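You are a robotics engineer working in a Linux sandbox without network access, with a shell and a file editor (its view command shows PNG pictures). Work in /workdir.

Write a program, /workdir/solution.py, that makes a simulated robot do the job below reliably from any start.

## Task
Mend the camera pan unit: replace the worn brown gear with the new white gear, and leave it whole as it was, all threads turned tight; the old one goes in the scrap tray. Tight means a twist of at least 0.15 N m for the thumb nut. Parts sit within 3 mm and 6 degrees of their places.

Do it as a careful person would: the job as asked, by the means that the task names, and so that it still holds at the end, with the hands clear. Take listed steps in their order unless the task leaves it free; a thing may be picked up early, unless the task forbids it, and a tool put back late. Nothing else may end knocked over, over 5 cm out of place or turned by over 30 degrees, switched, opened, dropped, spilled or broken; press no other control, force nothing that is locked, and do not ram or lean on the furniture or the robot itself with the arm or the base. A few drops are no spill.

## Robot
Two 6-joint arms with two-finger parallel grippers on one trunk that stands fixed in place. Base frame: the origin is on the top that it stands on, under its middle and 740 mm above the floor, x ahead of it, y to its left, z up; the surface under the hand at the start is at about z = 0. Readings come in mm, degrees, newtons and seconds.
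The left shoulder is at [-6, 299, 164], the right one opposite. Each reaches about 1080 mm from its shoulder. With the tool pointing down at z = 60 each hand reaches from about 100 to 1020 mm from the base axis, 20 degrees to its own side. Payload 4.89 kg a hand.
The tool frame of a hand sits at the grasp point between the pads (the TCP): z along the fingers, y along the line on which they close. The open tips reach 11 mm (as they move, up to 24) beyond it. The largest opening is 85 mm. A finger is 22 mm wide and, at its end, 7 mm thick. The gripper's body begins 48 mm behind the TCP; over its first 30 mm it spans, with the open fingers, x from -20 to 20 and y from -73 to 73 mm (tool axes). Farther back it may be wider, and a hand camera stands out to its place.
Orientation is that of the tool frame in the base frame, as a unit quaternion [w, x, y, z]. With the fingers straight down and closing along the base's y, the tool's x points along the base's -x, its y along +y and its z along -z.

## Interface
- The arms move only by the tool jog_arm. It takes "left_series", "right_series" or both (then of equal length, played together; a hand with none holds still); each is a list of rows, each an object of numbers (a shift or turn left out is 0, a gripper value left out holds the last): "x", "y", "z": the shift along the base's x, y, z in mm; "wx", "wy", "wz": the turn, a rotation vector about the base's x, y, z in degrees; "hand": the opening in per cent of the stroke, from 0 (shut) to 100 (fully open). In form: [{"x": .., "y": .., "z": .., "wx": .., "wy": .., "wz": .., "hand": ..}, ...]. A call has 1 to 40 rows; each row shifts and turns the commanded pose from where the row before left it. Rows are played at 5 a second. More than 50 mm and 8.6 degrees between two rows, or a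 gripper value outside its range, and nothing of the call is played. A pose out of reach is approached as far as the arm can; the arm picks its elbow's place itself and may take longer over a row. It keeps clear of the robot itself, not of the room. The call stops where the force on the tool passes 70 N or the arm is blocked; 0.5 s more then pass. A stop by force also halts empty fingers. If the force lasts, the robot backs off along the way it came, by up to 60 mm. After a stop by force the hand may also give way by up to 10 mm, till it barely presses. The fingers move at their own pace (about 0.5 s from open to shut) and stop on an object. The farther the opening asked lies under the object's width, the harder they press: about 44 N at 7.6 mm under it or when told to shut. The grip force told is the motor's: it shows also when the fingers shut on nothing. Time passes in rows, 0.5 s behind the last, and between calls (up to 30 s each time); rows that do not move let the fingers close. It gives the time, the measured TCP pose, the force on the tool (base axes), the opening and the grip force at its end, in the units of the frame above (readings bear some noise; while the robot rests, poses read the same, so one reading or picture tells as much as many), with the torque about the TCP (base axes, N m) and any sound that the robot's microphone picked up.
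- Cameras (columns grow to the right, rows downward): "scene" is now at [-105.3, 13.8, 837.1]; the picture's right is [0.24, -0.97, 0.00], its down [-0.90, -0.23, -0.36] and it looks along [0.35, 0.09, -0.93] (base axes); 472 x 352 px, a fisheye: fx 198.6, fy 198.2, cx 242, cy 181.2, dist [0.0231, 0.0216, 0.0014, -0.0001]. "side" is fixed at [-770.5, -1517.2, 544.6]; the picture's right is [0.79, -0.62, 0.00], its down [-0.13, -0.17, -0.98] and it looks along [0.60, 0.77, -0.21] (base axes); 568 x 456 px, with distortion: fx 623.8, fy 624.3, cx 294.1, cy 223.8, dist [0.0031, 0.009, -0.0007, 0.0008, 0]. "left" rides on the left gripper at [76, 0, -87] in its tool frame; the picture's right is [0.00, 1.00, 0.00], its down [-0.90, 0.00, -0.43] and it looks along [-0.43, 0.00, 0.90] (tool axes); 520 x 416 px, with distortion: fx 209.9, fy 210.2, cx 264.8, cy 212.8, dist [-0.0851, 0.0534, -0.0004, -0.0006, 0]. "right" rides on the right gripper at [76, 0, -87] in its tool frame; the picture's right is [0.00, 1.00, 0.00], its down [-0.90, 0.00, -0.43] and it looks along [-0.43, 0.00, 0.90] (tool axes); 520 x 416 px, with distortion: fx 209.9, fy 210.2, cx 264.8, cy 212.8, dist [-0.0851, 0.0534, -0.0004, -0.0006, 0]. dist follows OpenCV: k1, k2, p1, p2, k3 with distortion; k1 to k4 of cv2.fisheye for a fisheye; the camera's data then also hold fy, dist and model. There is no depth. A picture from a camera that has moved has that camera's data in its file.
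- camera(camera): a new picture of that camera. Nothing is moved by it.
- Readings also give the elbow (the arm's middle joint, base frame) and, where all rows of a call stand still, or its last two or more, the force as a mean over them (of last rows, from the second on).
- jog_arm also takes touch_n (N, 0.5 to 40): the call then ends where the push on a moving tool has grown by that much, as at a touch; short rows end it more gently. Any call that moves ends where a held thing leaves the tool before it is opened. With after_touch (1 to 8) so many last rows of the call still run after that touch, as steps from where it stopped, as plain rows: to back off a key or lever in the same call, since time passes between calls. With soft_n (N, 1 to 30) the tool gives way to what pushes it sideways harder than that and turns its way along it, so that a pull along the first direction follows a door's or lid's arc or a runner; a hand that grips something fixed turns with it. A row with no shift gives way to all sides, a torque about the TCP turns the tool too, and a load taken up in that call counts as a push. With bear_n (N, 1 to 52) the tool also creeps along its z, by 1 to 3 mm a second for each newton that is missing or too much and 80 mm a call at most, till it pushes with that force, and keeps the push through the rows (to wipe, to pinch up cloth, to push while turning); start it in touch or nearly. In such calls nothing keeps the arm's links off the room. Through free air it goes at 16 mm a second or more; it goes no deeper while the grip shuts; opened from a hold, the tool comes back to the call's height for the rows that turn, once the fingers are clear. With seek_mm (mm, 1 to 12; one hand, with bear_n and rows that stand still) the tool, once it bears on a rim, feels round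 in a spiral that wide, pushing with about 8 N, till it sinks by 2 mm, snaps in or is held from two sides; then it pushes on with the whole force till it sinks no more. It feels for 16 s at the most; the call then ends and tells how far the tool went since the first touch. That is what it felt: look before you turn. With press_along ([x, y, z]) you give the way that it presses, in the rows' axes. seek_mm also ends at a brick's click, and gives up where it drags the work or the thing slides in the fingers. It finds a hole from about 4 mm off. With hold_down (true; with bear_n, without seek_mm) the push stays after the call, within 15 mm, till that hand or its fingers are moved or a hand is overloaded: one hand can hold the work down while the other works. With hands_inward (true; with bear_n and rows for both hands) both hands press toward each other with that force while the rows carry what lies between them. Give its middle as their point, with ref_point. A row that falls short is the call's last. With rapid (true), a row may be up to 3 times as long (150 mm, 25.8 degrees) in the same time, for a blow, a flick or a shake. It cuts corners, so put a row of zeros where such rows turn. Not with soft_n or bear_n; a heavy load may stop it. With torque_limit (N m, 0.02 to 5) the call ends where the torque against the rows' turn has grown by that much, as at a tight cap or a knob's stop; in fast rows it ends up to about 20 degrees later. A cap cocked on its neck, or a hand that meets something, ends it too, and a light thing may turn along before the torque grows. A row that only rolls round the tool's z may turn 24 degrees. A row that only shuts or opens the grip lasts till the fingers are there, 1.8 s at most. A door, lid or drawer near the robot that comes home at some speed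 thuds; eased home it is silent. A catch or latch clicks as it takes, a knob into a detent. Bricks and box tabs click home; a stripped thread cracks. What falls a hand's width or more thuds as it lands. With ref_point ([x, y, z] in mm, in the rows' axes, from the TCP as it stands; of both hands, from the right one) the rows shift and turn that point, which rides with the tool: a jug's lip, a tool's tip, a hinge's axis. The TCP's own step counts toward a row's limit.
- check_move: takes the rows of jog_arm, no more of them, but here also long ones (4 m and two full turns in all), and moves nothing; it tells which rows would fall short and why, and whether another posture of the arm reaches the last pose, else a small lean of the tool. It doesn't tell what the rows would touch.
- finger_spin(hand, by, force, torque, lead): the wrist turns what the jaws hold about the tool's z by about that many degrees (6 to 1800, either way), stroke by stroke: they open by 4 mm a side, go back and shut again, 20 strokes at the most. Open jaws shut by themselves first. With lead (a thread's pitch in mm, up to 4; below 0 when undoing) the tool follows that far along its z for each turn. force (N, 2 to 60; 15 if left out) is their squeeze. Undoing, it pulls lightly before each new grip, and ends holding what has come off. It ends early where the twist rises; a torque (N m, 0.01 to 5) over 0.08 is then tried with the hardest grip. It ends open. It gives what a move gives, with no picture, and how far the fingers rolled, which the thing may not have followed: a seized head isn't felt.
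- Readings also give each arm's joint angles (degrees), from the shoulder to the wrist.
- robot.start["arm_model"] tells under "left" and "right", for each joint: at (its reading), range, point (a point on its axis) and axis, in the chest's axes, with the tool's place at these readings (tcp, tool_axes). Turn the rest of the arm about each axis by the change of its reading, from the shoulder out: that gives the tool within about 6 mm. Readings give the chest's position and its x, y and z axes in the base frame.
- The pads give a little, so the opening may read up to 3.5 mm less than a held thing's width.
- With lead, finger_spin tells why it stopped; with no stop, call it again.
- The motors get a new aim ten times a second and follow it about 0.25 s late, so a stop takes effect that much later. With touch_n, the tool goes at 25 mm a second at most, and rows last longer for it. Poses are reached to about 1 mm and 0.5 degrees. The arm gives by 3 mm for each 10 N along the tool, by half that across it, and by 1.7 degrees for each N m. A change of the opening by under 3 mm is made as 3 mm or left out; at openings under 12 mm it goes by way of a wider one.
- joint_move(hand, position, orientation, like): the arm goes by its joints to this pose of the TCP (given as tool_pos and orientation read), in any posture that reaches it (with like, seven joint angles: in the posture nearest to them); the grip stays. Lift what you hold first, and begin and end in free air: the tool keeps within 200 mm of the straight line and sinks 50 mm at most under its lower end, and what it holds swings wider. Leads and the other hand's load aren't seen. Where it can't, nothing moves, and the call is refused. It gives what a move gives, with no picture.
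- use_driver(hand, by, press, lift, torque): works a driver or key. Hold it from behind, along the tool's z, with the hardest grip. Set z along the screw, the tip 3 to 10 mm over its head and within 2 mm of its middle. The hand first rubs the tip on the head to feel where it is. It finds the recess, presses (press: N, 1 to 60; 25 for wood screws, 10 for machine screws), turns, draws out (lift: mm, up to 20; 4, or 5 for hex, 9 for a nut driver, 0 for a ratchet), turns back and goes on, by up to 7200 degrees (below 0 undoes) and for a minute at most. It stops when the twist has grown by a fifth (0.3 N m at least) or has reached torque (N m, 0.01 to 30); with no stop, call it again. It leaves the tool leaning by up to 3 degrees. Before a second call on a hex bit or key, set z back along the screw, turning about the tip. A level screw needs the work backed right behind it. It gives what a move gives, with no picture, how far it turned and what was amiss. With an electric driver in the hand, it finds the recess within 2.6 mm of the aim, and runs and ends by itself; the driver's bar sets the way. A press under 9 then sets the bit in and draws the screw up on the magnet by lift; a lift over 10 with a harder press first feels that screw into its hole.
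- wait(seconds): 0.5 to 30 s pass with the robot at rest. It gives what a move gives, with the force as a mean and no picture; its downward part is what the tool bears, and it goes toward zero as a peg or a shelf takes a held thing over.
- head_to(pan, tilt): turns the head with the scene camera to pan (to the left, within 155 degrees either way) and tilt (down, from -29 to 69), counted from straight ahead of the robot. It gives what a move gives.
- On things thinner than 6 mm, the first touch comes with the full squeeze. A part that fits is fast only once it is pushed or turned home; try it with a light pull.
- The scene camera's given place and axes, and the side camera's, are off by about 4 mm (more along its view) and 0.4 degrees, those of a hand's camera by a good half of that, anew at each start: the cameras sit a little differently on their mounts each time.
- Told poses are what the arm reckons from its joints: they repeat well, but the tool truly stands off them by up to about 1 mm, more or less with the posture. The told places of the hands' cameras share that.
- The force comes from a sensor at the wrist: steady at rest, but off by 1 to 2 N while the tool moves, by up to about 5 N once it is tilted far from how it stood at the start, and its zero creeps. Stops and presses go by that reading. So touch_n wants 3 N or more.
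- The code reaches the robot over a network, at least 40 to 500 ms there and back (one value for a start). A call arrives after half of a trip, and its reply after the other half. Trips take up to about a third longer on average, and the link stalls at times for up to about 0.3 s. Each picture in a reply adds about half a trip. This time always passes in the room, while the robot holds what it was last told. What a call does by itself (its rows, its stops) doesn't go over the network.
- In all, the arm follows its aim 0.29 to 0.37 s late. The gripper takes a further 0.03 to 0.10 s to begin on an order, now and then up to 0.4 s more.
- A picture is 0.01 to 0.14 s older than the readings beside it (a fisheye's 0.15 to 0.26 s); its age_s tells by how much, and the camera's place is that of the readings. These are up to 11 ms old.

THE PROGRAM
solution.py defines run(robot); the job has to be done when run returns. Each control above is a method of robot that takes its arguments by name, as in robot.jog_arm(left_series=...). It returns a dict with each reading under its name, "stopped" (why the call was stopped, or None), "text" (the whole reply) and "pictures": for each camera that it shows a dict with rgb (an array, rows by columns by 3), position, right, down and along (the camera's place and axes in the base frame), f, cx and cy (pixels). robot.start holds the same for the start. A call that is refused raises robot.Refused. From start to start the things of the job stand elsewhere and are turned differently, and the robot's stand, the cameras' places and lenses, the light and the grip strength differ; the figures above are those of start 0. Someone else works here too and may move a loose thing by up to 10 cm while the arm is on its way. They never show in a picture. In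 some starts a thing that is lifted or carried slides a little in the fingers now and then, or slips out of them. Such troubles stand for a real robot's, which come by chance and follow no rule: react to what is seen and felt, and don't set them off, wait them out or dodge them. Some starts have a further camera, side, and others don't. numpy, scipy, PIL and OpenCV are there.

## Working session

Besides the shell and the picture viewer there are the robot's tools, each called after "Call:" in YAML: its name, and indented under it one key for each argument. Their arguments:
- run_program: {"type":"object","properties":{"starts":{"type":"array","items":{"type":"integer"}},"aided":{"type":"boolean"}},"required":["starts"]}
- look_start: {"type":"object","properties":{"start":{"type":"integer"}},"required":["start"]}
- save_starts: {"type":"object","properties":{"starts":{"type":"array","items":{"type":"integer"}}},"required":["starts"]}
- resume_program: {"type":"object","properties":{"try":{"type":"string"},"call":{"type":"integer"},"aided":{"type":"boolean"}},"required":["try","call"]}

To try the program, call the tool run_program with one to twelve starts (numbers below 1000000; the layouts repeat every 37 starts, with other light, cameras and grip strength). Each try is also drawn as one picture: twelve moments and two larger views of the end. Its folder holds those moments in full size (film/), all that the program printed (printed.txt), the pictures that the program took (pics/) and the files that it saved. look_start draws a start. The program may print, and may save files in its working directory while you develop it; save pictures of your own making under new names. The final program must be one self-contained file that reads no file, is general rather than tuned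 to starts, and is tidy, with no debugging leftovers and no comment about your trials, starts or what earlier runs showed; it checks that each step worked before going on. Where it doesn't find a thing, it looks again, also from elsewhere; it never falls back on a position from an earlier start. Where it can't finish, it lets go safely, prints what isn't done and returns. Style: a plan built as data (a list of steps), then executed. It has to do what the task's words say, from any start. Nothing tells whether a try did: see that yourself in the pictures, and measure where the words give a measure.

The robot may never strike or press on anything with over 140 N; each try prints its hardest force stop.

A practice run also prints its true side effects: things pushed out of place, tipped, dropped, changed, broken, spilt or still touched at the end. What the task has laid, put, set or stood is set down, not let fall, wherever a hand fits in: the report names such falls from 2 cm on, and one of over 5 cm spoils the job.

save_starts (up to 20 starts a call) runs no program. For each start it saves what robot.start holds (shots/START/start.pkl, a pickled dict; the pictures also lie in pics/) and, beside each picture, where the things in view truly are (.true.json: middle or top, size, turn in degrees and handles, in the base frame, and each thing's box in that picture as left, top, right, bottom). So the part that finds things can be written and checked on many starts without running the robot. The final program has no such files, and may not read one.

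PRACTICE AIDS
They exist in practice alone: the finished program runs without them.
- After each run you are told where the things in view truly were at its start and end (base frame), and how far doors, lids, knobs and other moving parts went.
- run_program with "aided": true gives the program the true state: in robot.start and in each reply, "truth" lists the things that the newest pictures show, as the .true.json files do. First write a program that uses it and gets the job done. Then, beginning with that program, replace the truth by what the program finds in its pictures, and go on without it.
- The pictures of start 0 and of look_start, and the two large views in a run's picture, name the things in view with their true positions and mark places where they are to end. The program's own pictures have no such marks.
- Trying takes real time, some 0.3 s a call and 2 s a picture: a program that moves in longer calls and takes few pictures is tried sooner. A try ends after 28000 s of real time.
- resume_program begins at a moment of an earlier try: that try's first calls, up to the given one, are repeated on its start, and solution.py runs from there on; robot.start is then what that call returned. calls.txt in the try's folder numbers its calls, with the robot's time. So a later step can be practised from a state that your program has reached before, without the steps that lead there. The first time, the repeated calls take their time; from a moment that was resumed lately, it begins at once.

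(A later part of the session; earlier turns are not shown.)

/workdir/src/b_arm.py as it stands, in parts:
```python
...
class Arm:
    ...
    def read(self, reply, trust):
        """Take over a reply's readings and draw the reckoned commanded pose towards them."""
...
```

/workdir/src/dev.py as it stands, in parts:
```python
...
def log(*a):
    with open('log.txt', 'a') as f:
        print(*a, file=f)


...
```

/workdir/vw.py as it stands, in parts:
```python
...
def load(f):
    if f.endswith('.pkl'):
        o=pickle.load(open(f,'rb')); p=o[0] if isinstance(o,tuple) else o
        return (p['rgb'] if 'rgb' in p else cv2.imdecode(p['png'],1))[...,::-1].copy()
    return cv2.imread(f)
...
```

View /workdir/v/a.png

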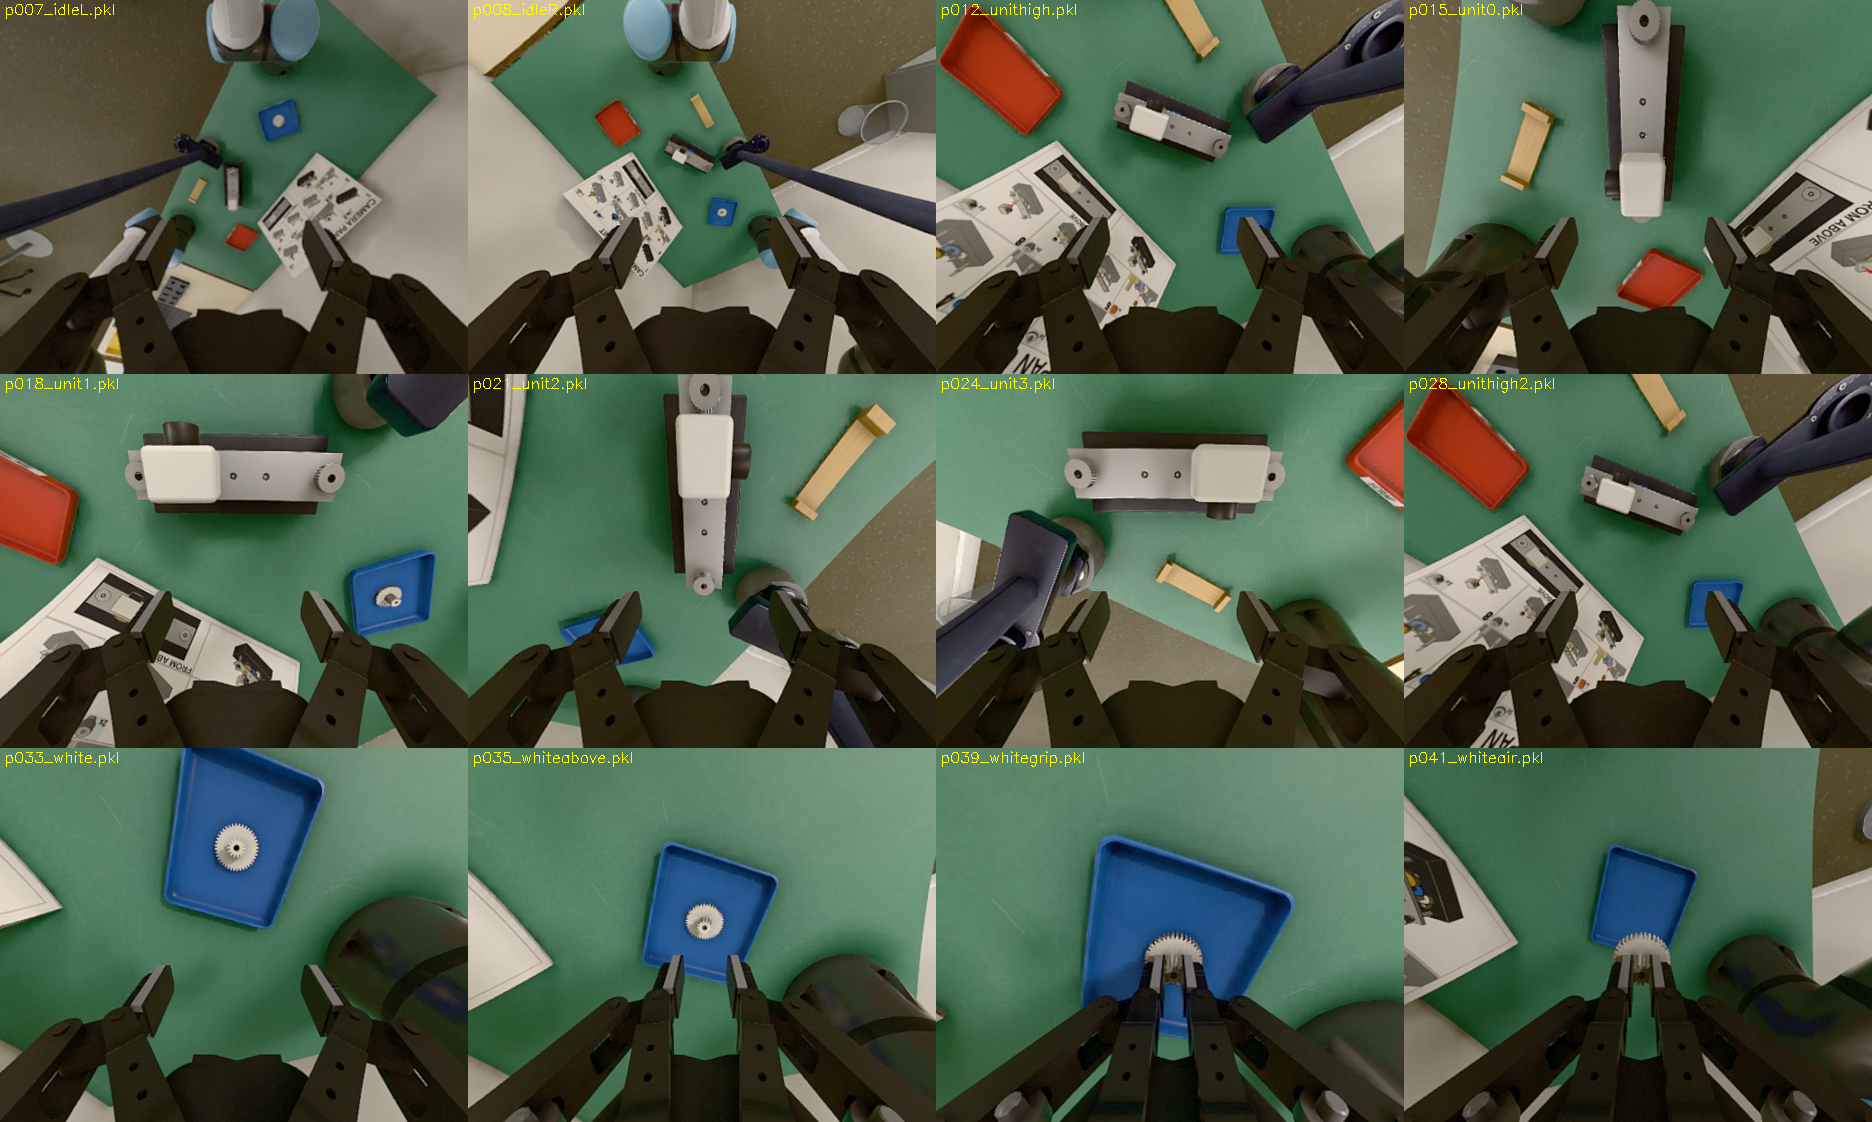

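Call:
run_program:
  starts: [3,4,5,6,7,8,9,10,11,12,13,14]
  aided: true

```text
start 3: the program ran to its end; ended at 70 s after 53 calls; force stops 0; side effects: none; picture: runs/016_start3/film.png
truly, at the start (base frame, mm): pan unit housing middle [192.0, -149.0, 48.0], turned -34.0 degrees; white gear middle [174.0, 156.0, 15.0], turned -105.0 degrees; blue gear middle [194.0, -150.0, 65.0], turned -34.0 degrees; brass output gear middle [219.0, -167.0, 87.0], turned -34.0 degrees; bearing plate middle [192.0, -149.0, 81.0], turned -34.0 degrees; thumb nut middle [128.0, -105.0, 92.0], turned -34.0 degrees; thumb nut middle [256.0, -193.0, 92.0], turned -34.0 degrees; study camera middle [216.0, -172.0, 123.0], turned -34.0 degrees; worn brown gear middle [170.0, -133.0, 57.0], turned -34.0 degrees; pan scrap top [227.0, -394.0, 4.0], turned -121.0 degrees; pan unit leaflet middle [487.0, -35.0, 133.0], turned -84.0 degrees
truly, at the end (base frame, mm): pan unit housing middle [192.0, -149.0, 48.0], turned -34.0 degrees; white gear middle [174.0, 154.0, 15.0], turned -105.0 degrees; blue gear middle [194.0, -150.0, 65.0], turned -34.0 degrees; brass output gear middle [219.0, -167.0, 87.0], turned -34.0 degrees; bearing plate middle [192.0, -149.0, 81.0], turned -34.0 degrees; thumb nut middle [128.0, -105.0, 92.0], turned -34.0 degrees; thumb nut middle [256.0, -193.0, 92.0], turned -34.0 degrees; study camera middle [216.0, -172.0, 123.0], turned -34.0 degrees; worn brown gear middle [170.0, -133.0, 57.0], turned -34.0 degrees; pan scrap top [227.0, -394.0, 4.0], turned -121.0 degrees; spares tray middle [174.0, 156.0, 9.0], turned -105.0 degrees; pan unit leaflet middle [487.0, -35.0, 133.0], turned -84.0 degrees

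start 4: the program ran to its end; ended at 69 s after 53 calls; force stops 0; side effects: none; picture: runs/016_start4/film.png
truly, at the start (base frame, mm): pan unit housing middle [234.0, 0.0, 48.0], turned -87.0 degrees; white gear middle [223.0, 213.0, 15.0], turned -84.0 degrees; blue gear middle [234.0, -2.0, 65.0], turned -87.0 degrees; brass output gear middle [236.0, -33.0, 87.0], turned -87.0 degrees; bearing plate middle [234.0, 0.0, 81.0], turned -87.0 degrees; thumb nut middle [229.0, 78.0, 92.0], turned -87.0 degrees; thumb nut middle [238.0, -78.0, 92.0], turned -87.0 degrees; study camera middle [230.0, -34.0, 123.0], turned -87.0 degrees; worn brown gear middle [232.0, 27.0, 57.0], turned -87.0 degrees; pan scrap top [149.0, -265.0, 4.0], turned -83.0 degrees; pan unit leaflet middle [520.0, 38.0, 133.0], turned -87.0 degrees; spares tray middle [223.0, 213.0, 9.0], turned -84.0 degrees
truly, at the end (base frame, mm): pan unit housing middle [234.0, 0.0, 48.0], turned -87.0 degrees; white gear middle [224.0, 213.0, 15.0], turned -83.0 degrees; blue gear middle [234.0, -2.0, 65.0], turned -87.0 degrees; brass output gear middle [236.0, -33.0, 87.0], turned -87.0 degrees; bearing plate middle [234.0, 0.0, 81.0], turned -87.0 degrees; thumb nut middle [229.0, 78.0, 92.0], turned -87.0 degrees; thumb nut middle [238.0, -78.0, 92.0], turned -87.0 degrees; study camera middle [230.0, -34.0, 123.0], turned -87.0 degrees; worn brown gear middle [232.0, 27.0, 57.0], turned -87.0 degrees; pan scrap top [149.0, -265.0, 4.0], turned -83.0 degrees; spares tray middle [223.0, 213.0, 9.0], turned -84.0 degrees; pan unit leaflet middle [520.0, 38.0, 133.0], turned -87.0 degrees; plate rest middle [45.0, -140.0, 9.0], turned -90.0 degrees

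start 5: the program ran to its end; ended at 76 s after 55 calls; force stops 0; side effects: none; picture: runs/016_start5/film.png
truly, at the start (base frame, mm): pan unit housing middle [176.0, -38.0, 48.0], turned -24.0 degrees; white gear middle [116.0, 250.0, 15.0], turned -93.0 degrees; blue gear middle [178.0, -38.0, 65.0], turned -24.0 degrees; brass output gear middle [206.0, -51.0, 87.0], turned -24.0 degrees; bearing plate middle [176.0, -38.0, 81.0], turned -24.0 degrees; thumb nut middle [105.0, -5.0, 92.0], turned -24.0 degrees; study camera middle [204.0, -57.0, 123.0], turned -24.0 degrees; worn brown gear middle [151.0, -26.0, 57.0], turned -24.0 degrees; pan scrap top [253.0, -361.0, 4.0], turned -87.0 degrees; pan unit leaflet middle [496.0, -48.0, 133.0], turned -90.0 degrees
truly, at the end (base frame, mm): pan unit housing middle [176.0, -38.0, 48.0], turned -24.0 degrees; white gear middle [116.0, 250.0, 15.0], turned -92.0 degrees; blue gear middle [178.0, -38.0, 65.0], turned -24.0 degrees; brass output gear middle [206.0, -51.0, 87.0], turned -24.0 degrees; bearing plate middle [176.0, -38.0, 81.0], turned -24.0 degrees; thumb nut middle [105.0, -5.0, 92.0], turned -24.0 degrees; study camera middle [204.0, -57.0, 123.0], turned -24.0 degrees; worn brown gear middle [151.0, -26.0, 57.0], turned -24.0 degrees; pan scrap top [253.0, -361.0, 4.0], turned -87.0 degrees; spares tray middle [116.0, 250.0, 9.0], turned -93.0 degrees

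start 6: the program ran to its end; ended at 78 s after 50 calls; force stops 0; side effects: none; picture: runs/016_start6/film.png
truly, at the start (base frame, mm): pan unit housing middle [216.0, 53.0, 48.0], turned -130.0 degrees; white gear middle [172.0, 253.0, 15.0], turned -104.0 degrees; blue gear middle [215.0, 51.0, 65.0], turned -130.0 degrees; brass output gear middle [195.0, 28.0, 87.0], turned -130.0 degrees; bearing plate middle [216.0, 53.0, 81.0], turned -130.0 degrees; thumb nut middle [266.0, 112.0, 92.0], turned -130.0 degrees; thumb nut middle [166.0, -7.0, 92.0], turned -130.0 degrees; study camera middle [190.0, 31.0, 123.0], turned -130.0 degrees; worn brown gear middle [233.0, 73.0, 57.0], turned -130.0 degrees; pan scrap top [162.0, -242.0, 4.0], turned -101.0 degrees; pan unit leaflet middle [463.0, -84.0, 133.0], turned -95.0 degrees
truly, at the end (base frame, mm): pan unit housing middle [216.0, 53.0, 48.0], turned -130.0 degrees; white gear middle [171.0, 253.0, 15.0], turned -104.0 degrees; blue gear middle [215.0, 51.0, 65.0], turned -130.0 degrees; brass output gear middle [195.0, 28.0, 87.0], turned -130.0 degrees; bearing plate middle [216.0, 53.0, 81.0], turned -130.0 degrees; thumb nut middle [266.0, 112.0, 92.0], turned -130.0 degrees; thumb nut middle [166.0, -7.0, 92.0], turned -130.0 degrees; study camera middle [190.0, 31.0, 123.0], turned -130.0 degrees; worn brown gear middle [233.0, 73.0, 57.0], turned -130.0 degrees; pan scrap top [162.0, -242.0, 4.0], turned -101.0 degrees; spares tray middle [172.0, 253.0, 9.0], turned -104.0 degrees

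start 7: the program ran to its end; ended at 55 s after 54 calls; force stops 0; side effects: none; picture: runs/016_start7/film.png
truly, at the start (base frame, mm): pan unit housing middle [206.0, 24.0, 48.0], turned -27.0 degrees; white gear middle [107.0, 270.0, 15.0], turned -88.0 degrees; blue gear middle [208.0, 23.0, 65.0], turned -27.0 degrees; brass output gear middle [235.0, 9.0, 87.0], turned -27.0 degrees; bearing plate middle [206.0, 24.0, 81.0], turned -27.0 degrees; thumb nut middle [137.0, 60.0, 92.0], turned -27.0 degrees; thumb nut middle [275.0, -12.0, 92.0], turned -27.0 degrees; study camera middle [233.0, 4.0, 123.0], turned -27.0 degrees; worn brown gear middle [182.0, 36.0, 57.0], turned -27.0 degrees; pan scrap top [196.0, -388.0, 4.0], turned -100.0 degrees; pan unit leaflet middle [457.0, 14.0, 133.0], turned -94.0 degrees
truly, at the end (base frame, mm): pan unit housing middle [206.0, 24.0, 48.0], turned -27.0 degrees; white gear middle [107.0, 270.0, 15.0], turned -89.0 degrees; blue gear middle [208.0, 23.0, 65.0], turned -27.0 degrees; brass output gear middle [235.0, 9.0, 87.0], turned -27.0 degrees; bearing plate middle [206.0, 24.0, 81.0], turned -27.0 degrees; thumb nut middle [137.0, 60.0, 92.0], turned -27.0 degrees; thumb nut middle [275.0, -12.0, 92.0], turned -27.0 degrees; study camera middle [233.0, 4.0, 123.0], turned -27.0 degrees; worn brown gear middle [182.0, 36.0, 57.0], turned -27.0 degrees; pan scrap top [196.0, -388.0, 4.0], turned -100.0 degrees; spares tray middle [107.0, 270.0, 9.0], turned -88.0 degrees; pan unit leaflet middle [457.0, 14.0, 133.0], turned -94.0 degrees

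start 8: the program ran to its end; ended at 66 s after 53 calls; force stops 0; side effects: none; picture: runs/016_start8/film.png
truly, at the start (base frame, mm): pan unit housing middle [248.0, -164.0, 48.0], turned -110.0 degrees; white gear middle [181.0, 235.0, 15.0], turned -102.0 degrees; blue gear middle [247.0, -166.0, 65.0], turned -110.0 degrees; brass output gear middle [237.0, -196.0, 87.0], turned -110.0 degrees; bearing plate middle [248.0, -164.0, 81.0], turned -110.0 degrees; thumb nut middle [274.0, -91.0, 92.0], turned -110.0 degrees; thumb nut middle [222.0, -238.0, 92.0], turned -110.0 degrees; study camera middle [231.0, -194.0, 123.0], turned -110.0 degrees; worn brown gear middle [257.0, -139.0, 57.0], turned -110.0 degrees; pan scrap top [253.0, -381.0, 4.0], turned -120.0 degrees; pan unit leaflet middle [499.0, -156.0, 133.0], turned -97.0 degrees; scrap tray middle [253.0, -381.0, 9.0], turned -120.0 degrees
truly, at the end (base frame, mm): pan unit housing middle [248.0, -164.0, 48.0], turned -110.0 degrees; white gear middle [181.0, 234.0, 15.0], turned -101.0 degrees; blue gear middle [247.0, -166.0, 65.0], turned -110.0 degrees; brass output gear middle [237.0, -196.0, 87.0], turned -110.0 degrees; bearing plate middle [248.0, -164.0, 81.0], turned -110.0 degrees; thumb nut middle [274.0, -91.0, 92.0], turned -110.0 degrees; thumb nut middle [222.0, -238.0, 92.0], turned -110.0 degrees; study camera middle [231.0, -194.0, 123.0], turned -110.0 degrees; worn brown gear middle [257.0, -139.0, 57.0], turned -110.0 degrees; pan scrap top [253.0, -381.0, 4.0], turned -120.0 degrees; spares tray middle [181.0, 235.0, 9.0], turned -102.0 degrees

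start 9: the program ran to its end; ended at 60 s after 50 calls; force stops 0; side effects: none; picture: runs/016_start9/film.png
truly, at the start (base frame, mm): pan unit housing middle [168.0, 31.0, 48.0], turned -112.0 degrees; white gear middle [248.0, 320.0, 15.0], turned -65.0 degrees; blue gear middle [167.0, 29.0, 65.0], turned -112.0 degrees; brass output gear middle [156.0, 0.0, 87.0], turned -112.0 degrees; bearing plate middle [168.0, 31.0, 81.0], turned -112.0 degrees; thumb nut middle [197.0, 103.0, 92.0], turned -112.0 degrees; thumb nut middle [139.0, -42.0, 92.0], turned -112.0 degrees; study camera middle [150.0, 2.0, 123.0], turned -112.0 degrees; worn brown gear middle [178.0, 56.0, 57.0], turned -112.0 degrees; pan scrap top [163.0, -269.0, 4.0], turned -73.0 degrees; pan unit leaflet middle [500.0, -108.0, 133.0], turned -84.0 degrees
truly, at the end (base frame, mm): pan unit housing middle [168.0, 31.0, 48.0], turned -112.0 degrees; white gear middle [249.0, 320.0, 15.0], turned -65.0 degrees; blue gear middle [167.0, 29.0, 65.0], turned -112.0 degrees; brass output gear middle [156.0, 0.0, 87.0], turned -112.0 degrees; bearing plate middle [168.0, 31.0, 81.0], turned -112.0 degrees; thumb nut middle [197.0, 103.0, 92.0], turned -112.0 degrees; thumb nut middle [139.0, -42.0, 92.0], turned -112.0 degrees; study camera middle [150.0, 2.0, 123.0], turned -112.0 degrees; worn brown gear middle [178.0, 56.0, 57.0], turned -112.0 degrees; pan scrap top [163.0, -269.0, 4.0], turned -73.0 degrees; spares tray middle [248.0, 320.0, 9.0], turned -65.0 degrees

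start 10: the program ran to its end; ended at 64 s after 56 calls; force stops 0; side effects: none; picture: runs/016_start10/film.png
truly, at the start (base frame, mm): pan unit housing middle [199.0, 105.0, 48.0], turned -62.0 degrees; white gear middle [190.0, 360.0, 15.0], turned -90.0 degrees; blue gear middle [200.0, 104.0, 65.0], turned -62.0 degrees; brass output gear middle [215.0, 76.0, 87.0], turned -62.0 degrees; bearing plate middle [199.0, 105.0, 81.0], turned -62.0 degrees; thumb nut middle [163.0, 174.0, 92.0], turned -62.0 degrees; thumb nut middle [236.0, 37.0, 92.0], turned -62.0 degrees; study camera middle [210.0, 74.0, 123.0], turned -62.0 degrees; worn brown gear middle [187.0, 129.0, 57.0], turned -62.0 degrees; pan scrap top [108.0, -289.0, 4.0], turned -89.0 degrees; pan unit leaflet middle [423.0, 69.0, 133.0], turned -93.0 degrees; spares tray middle [190.0, 360.0, 9.0], turned -90.0 degrees
truly, at the end (base frame, mm): pan unit housing middle [199.0, 105.0, 48.0], turned -62.0 degrees; white gear middle [190.0, 360.0, 15.0], turned -90.0 degrees; blue gear middle [200.0, 104.0, 65.0], turned -62.0 degrees; brass output gear middle [215.0, 76.0, 87.0], turned -62.0 degrees; bearing plate middle [199.0, 105.0, 81.0], turned -62.0 degrees; thumb nut middle [163.0, 174.0, 92.0], turned -62.0 degrees; study camera middle [210.0, 74.0, 123.0], turned -62.0 degrees; worn brown gear middle [187.0, 129.0, 57.0], turned -62.0 degrees; pan scrap top [108.0, -289.0, 4.0], turned -89.0 degrees; spares tray middle [190.0, 360.0, 9.0], turned -90.0 degrees; pan unit leaflet middle [423.0, 69.0, 133.0], turned -93.0 degrees

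start 11: the program ran to its end; ended at 62 s after 53 calls; force stops 0; side effects: none; picture: runs/016_start11/film.png
truly, at the start (base frame, mm): pan unit housing middle [243.0, 72.0, 48.0], turned -109.0 degrees; white gear middle [287.0, 286.0, 15.0], turned -68.0 degrees; blue gear middle [242.0, 70.0, 65.0], turned -109.0 degrees; brass output gear middle [232.0, 41.0, 87.0], turned -109.0 degrees; bearing plate middle [243.0, 72.0, 81.0], turned -109.0 degrees; thumb nut middle [268.0, 146.0, 92.0], turned -109.0 degrees; thumb nut middle [217.0, -2.0, 92.0], turned -109.0 degrees; study camera middle [226.0, 43.0, 123.0], turned -109.0 degrees; worn brown gear middle [251.0, 98.0, 57.0], turned -109.0 degrees; pan scrap top [253.0, -167.0, 4.0], turned -166.0 degrees; pan unit leaflet middle [474.0, -73.0, 133.0], turned -86.0 degrees; spares tray middle [287.0, 286.0, 9.0], turned -68.0 degrees; scrap tray middle [253.0, -167.0, 9.0], turned -166.0 degrees
truly, at the end (base frame, mm): pan unit housing middle [243.0, 72.0, 48.0], turned -109.0 degrees; white gear middle [287.0, 286.0, 15.0], turned -68.0 degrees; bearing plate middle [243.0, 72.0, 81.0], turned -109.0 degrees; thumb nut middle [268.0, 146.0, 92.0], turned -109.0 degrees; thumb nut middle [217.0, -2.0, 92.0], turned -109.0 degrees; study camera middle [226.0, 43.0, 123.0], turned -109.0 degrees; worn brown gear middle [251.0, 98.0, 57.0], turned -109.0 degrees; pan scrap top [253.0, -167.0, 4.0], turned -166.0 degrees; spares tray middle [287.0, 286.0, 9.0], turned -68.0 degrees; pan unit leaflet middle [474.0, -73.0, 133.0], turned -86.0 degrees

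start 12: the program ran to its end; ended at 90 s after 53 calls; force stops 0; side effects: none; picture: runs/016_start12/film.png
truly, at the start (base frame, mm): pan unit housing middle [211.0, -89.0, 48.0], turned -113.0 degrees; white gear middle [305.0, 303.0, 15.0], turned -61.0 degrees; blue gear middle [210.0, -91.0, 65.0], turned -113.0 degrees; brass output gear middle [198.0, -119.0, 87.0], turned -113.0 degrees; bearing plate middle [211.0, -89.0, 81.0], turned -113.0 degrees; thumb nut middle [242.0, -17.0, 92.0], turned -113.0 degrees; thumb nut middle [180.0, -161.0, 92.0], turned -113.0 degrees; study camera middle [192.0, -117.0, 123.0], turned -113.0 degrees; worn brown gear middle [221.0, -64.0, 57.0], turned -113.0 degrees; pan scrap top [217.0, -365.0, 4.0], turned -129.0 degrees; pan unit leaflet middle [513.0, 44.0, 133.0], turned -91.0 degrees; scrap tray middle [217.0, -365.0, 9.0], turned -129.0 degrees
truly, at the end (base frame, mm): pan unit housing middle [211.0, -89.0, 48.0], turned -113.0 degrees; white gear middle [305.0, 303.0, 15.0], turned -62.0 degrees; blue gear middle [210.0, -91.0, 65.0], turned -113.0 degrees; brass output gear middle [198.0, -119.0, 87.0], turned -113.0 degrees; bearing plate middle [211.0, -89.0, 81.0], turned -113.0 degrees; thumb nut middle [242.0, -17.0, 92.0], turned -113.0 degrees; thumb nut middle [180.0, -161.0, 92.0], turned -113.0 degrees; study camera middle [192.0, -117.0, 123.0], turned -113.0 degrees; worn brown gear middle [221.0, -64.0, 57.0], turned -113.0 degrees; pan scrap top [217.0, -365.0, 4.0], turned -129.0 degrees; spares tray middle [305.0, 303.0, 9.0], turned -61.0 degrees; pan unit leaflet middle [513.0, 44.0, 133.0], turned -91.0 degrees

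start 13: the program ran to its end; ended at 64 s after 53 calls; force stops 0; side effects: none; picture: runs/016_start13/film.png
truly, at the start (base frame, mm): pan unit housing middle [245.0, -33.0, 48.0], turned -113.0 degrees; white gear middle [141.0, 206.0, 15.0], turned -126.0 degrees; blue gear middle [244.0, -35.0, 65.0], turned -113.0 degrees; brass output gear middle [232.0, -63.0, 87.0], turned -113.0 degrees; bearing plate middle [245.0, -33.0, 81.0], turned -113.0 degrees; thumb nut middle [275.0, 39.0, 92.0], turned -113.0 degrees; thumb nut middle [215.0, -105.0, 92.0], turned -113.0 degrees; study camera middle [227.0, -61.0, 123.0], turned -113.0 degrees; worn brown gear middle [256.0, -8.0, 57.0], turned -113.0 degrees; pan scrap top [200.0, -249.0, 4.0], turned -61.0 degrees; pan unit leaflet middle [437.0, -81.0, 133.0], turned -91.0 degrees
truly, at the end (base frame, mm): pan unit housing middle [245.0, -33.0, 48.0], turned -113.0 degrees; white gear middle [142.0, 206.0, 15.0], turned -126.0 degrees; blue gear middle [244.0, -35.0, 65.0], turned -113.0 degrees; brass output gear middle [232.0, -63.0, 87.0], turned -113.0 degrees; bearing plate middle [245.0, -33.0, 81.0], turned -113.0 degrees; thumb nut middle [275.0, 39.0, 92.0], turned -113.0 degrees; thumb nut middle [215.0, -105.0, 92.0], turned -113.0 degrees; study camera middle [227.0, -61.0, 123.0], turned -113.0 degrees; worn brown gear middle [256.0, -8.0, 57.0], turned -113.0 degrees; pan scrap top [200.0, -249.0, 4.0], turned -61.0 degrees; spares tray middle [141.0, 206.0, 9.0], turned -126.0 degrees; pan unit leaflet middle [437.0, -81.0, 133.0], turned -91.0 degrees; plate rest middle [45.0, -190.0, 9.0], turned -90.0 degrees

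start 14: the program ran to its end; ended at 77 s after 50 calls; force stops 0; side effects: none; picture: runs/016_start14/film.png
truly, at the start (base frame, mm): pan unit housing middle [161.0, -58.0, 48.0], turned -33.0 degrees; white gear middle [173.0, 223.0, 15.0], turned -60.0 degrees; blue gear middle [162.0, -59.0, 65.0], turned -33.0 degrees; brass output gear middle [188.0, -76.0, 87.0], turned -33.0 degrees; bearing plate middle [161.0, -58.0, 81.0], turned -33.0 degrees; thumb nut middle [226.0, -100.0, 92.0], turned -33.0 degrees; study camera middle [185.0, -81.0, 123.0], turned -33.0 degrees; worn brown gear middle [138.0, -43.0, 57.0], turned -33.0 degrees; pan scrap top [217.0, -249.0, 4.0], turned -20.0 degrees; pan unit leaflet middle [473.0, -203.0, 133.0], turned -95.0 degrees
truly, at the end (base frame, mm): pan unit housing middle [161.0, -58.0, 48.0], turned -33.0 degrees; white gear middle [174.0, 224.0, 15.0], turned -60.0 degrees; blue gear middle [162.0, -59.0, 65.0], turned -33.0 degrees; brass output gear middle [188.0, -76.0, 87.0], turned -33.0 degrees; bearing plate middle [161.0, -58.0, 81.0], turned -33.0 degrees; thumb nut middle [226.0, -100.0, 92.0], turned -33.0 degrees; study camera middle [185.0, -81.0, 123.0], turned -33.0 degrees; worn brown gear middle [138.0, -43.0, 57.0], turned -33.0 degrees; pan scrap top [217.0, -249.0, 4.0], turned -20.0 degrees; spares tray middle [173.0, 223.0, 9.0], turned -60.0 degrees
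```

```bash
cd /workdir && cat > summ.py <<'EOF'
import sys,glob,pickle,numpy as np,re
from scipy.spatial.transform import Rotation as Rot
for d in sys.argv[1:]:
    out=[]
    for tag in ['whitegrip','whiteair','whiteair2','whiteair3']:
        for f in glob.glob(d+'/p*_%s.pkl'%tag):
            p,L,T,h=pickle.load(open(f,'rb'))
            q=L[h+'_orientation']; R=Rot.from_quat([q[1],q[2],q[3],q[0]]).as_matrix()
            t=[t for t in T if t['name']=='white gear']
            if t: out.append('%s t%d w%.1f'%(np.round(R.T@(np.array(t[0]['centre'])-L[h+'_tool_pos']),0).astype(int),t[0]['tilt'],L[h+'_grip_width']))
            else: out.append('none')
    txt=open(d+'/log.txt').read() if glob.glob(d+'/log.txt') else ''
    odd=[l[:200] for l in txt.split('\n') if ('stopped' in l and 'TOUCH' not in l) or 'heard' in l or 'out of reach' in l]
    print(d[5:],' | '.join(out),open(d+'/printed.txt').read()[:60],*odd)
EOF
python3 summ.py runs/016_*
```

```text
016_start10 [ 0  0 21] t0 w11.9 | [ 0  1 21] t0 w11.9 | [ 0  0 21] t0 w11.9 | [ 0  0 21] t0 w11.9 
016_start11 [ 0  0 22] t0 w11.9 | [ 0  0 23] t0 w11.9 | [ 0  0 22] t0 w11.9 | [ 0  0 22] t0 w11.9 
016_start12 [ 0  0 22] t0 w12.4 | [ 0  0 23] t0 w12.4 | [ 1  0 22] t0 w12.4 | [ 0 -1 22] t0 w12.4 
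016_start13 [ 0  0 22] t0 w12.0 | [ 0  0 22] t0 w12.0 | [ 0 -1 22] t0 w12.0 | [-1  0 22] t1 w12.0 
016_start14 [-1  0 22] t0 w12.4 | [-1  0 23] t0 w12.4 | [-1  0 22] t0 w12.4 | [ 0  0 22] t0 w12.4 
016_start3 [ 1  0 23] t0 w12.1 | [ 1  0 23] t0 w12.1 | [ 1  0 22] t0 w12.1 | [ 1  0 23] t0 w12.1    #3 9s jog_ l [558.6, -42.5, 511.9] yaw -0.1 F[-0.2, 0.0, -0.9] M[0.0, 0.0, -0.02] w85.2  left hand out of reach, approached as far as the arm can: row 5 (row 5: joint 3 at its end (1 is at the shoul
016_start4 [ 0  0 23] t0 w12.3 | [-1  0 22] t0 w12.3 | [-1  0 23] t0 w12.3 | [ 0  0 22] t0 w12.3 
016_start5 [ 0  0 23] t0 w12.0 | [ 1  0 23] t0 w12.0 | [ 0  0 22] t0 w12.0 | [ 0  0 23] t0 w12.0 
016_start6 [ 1  1 22] t0 w12.2 | [ 1  1 22] t0 w12.2 | [ 0  0 22] t0 w12.2 | [ 0  0 22] t0 w12.2 
016_start7 [ 0  0 23] t0 w12.0 | [ 0  0 22] t0 w12.0 | [ 0  0 22] t0 w12.0 | [ 0  0 23] t0 w12.0 
016_start8 [ 0  0 22] t0 w11.9 | [ 1  0 22] t0 w11.9 | [ 1  1 23] t0 w11.9 | [ 0  0 22] t0 w11.9 
016_start9 [-1 -1 23] t0 w12.0 | [ 0  0 23] t0 w12.0 | [ 0  0 23] t0 w12.0 | [ 0 -1 23] t0 w12.0 
```

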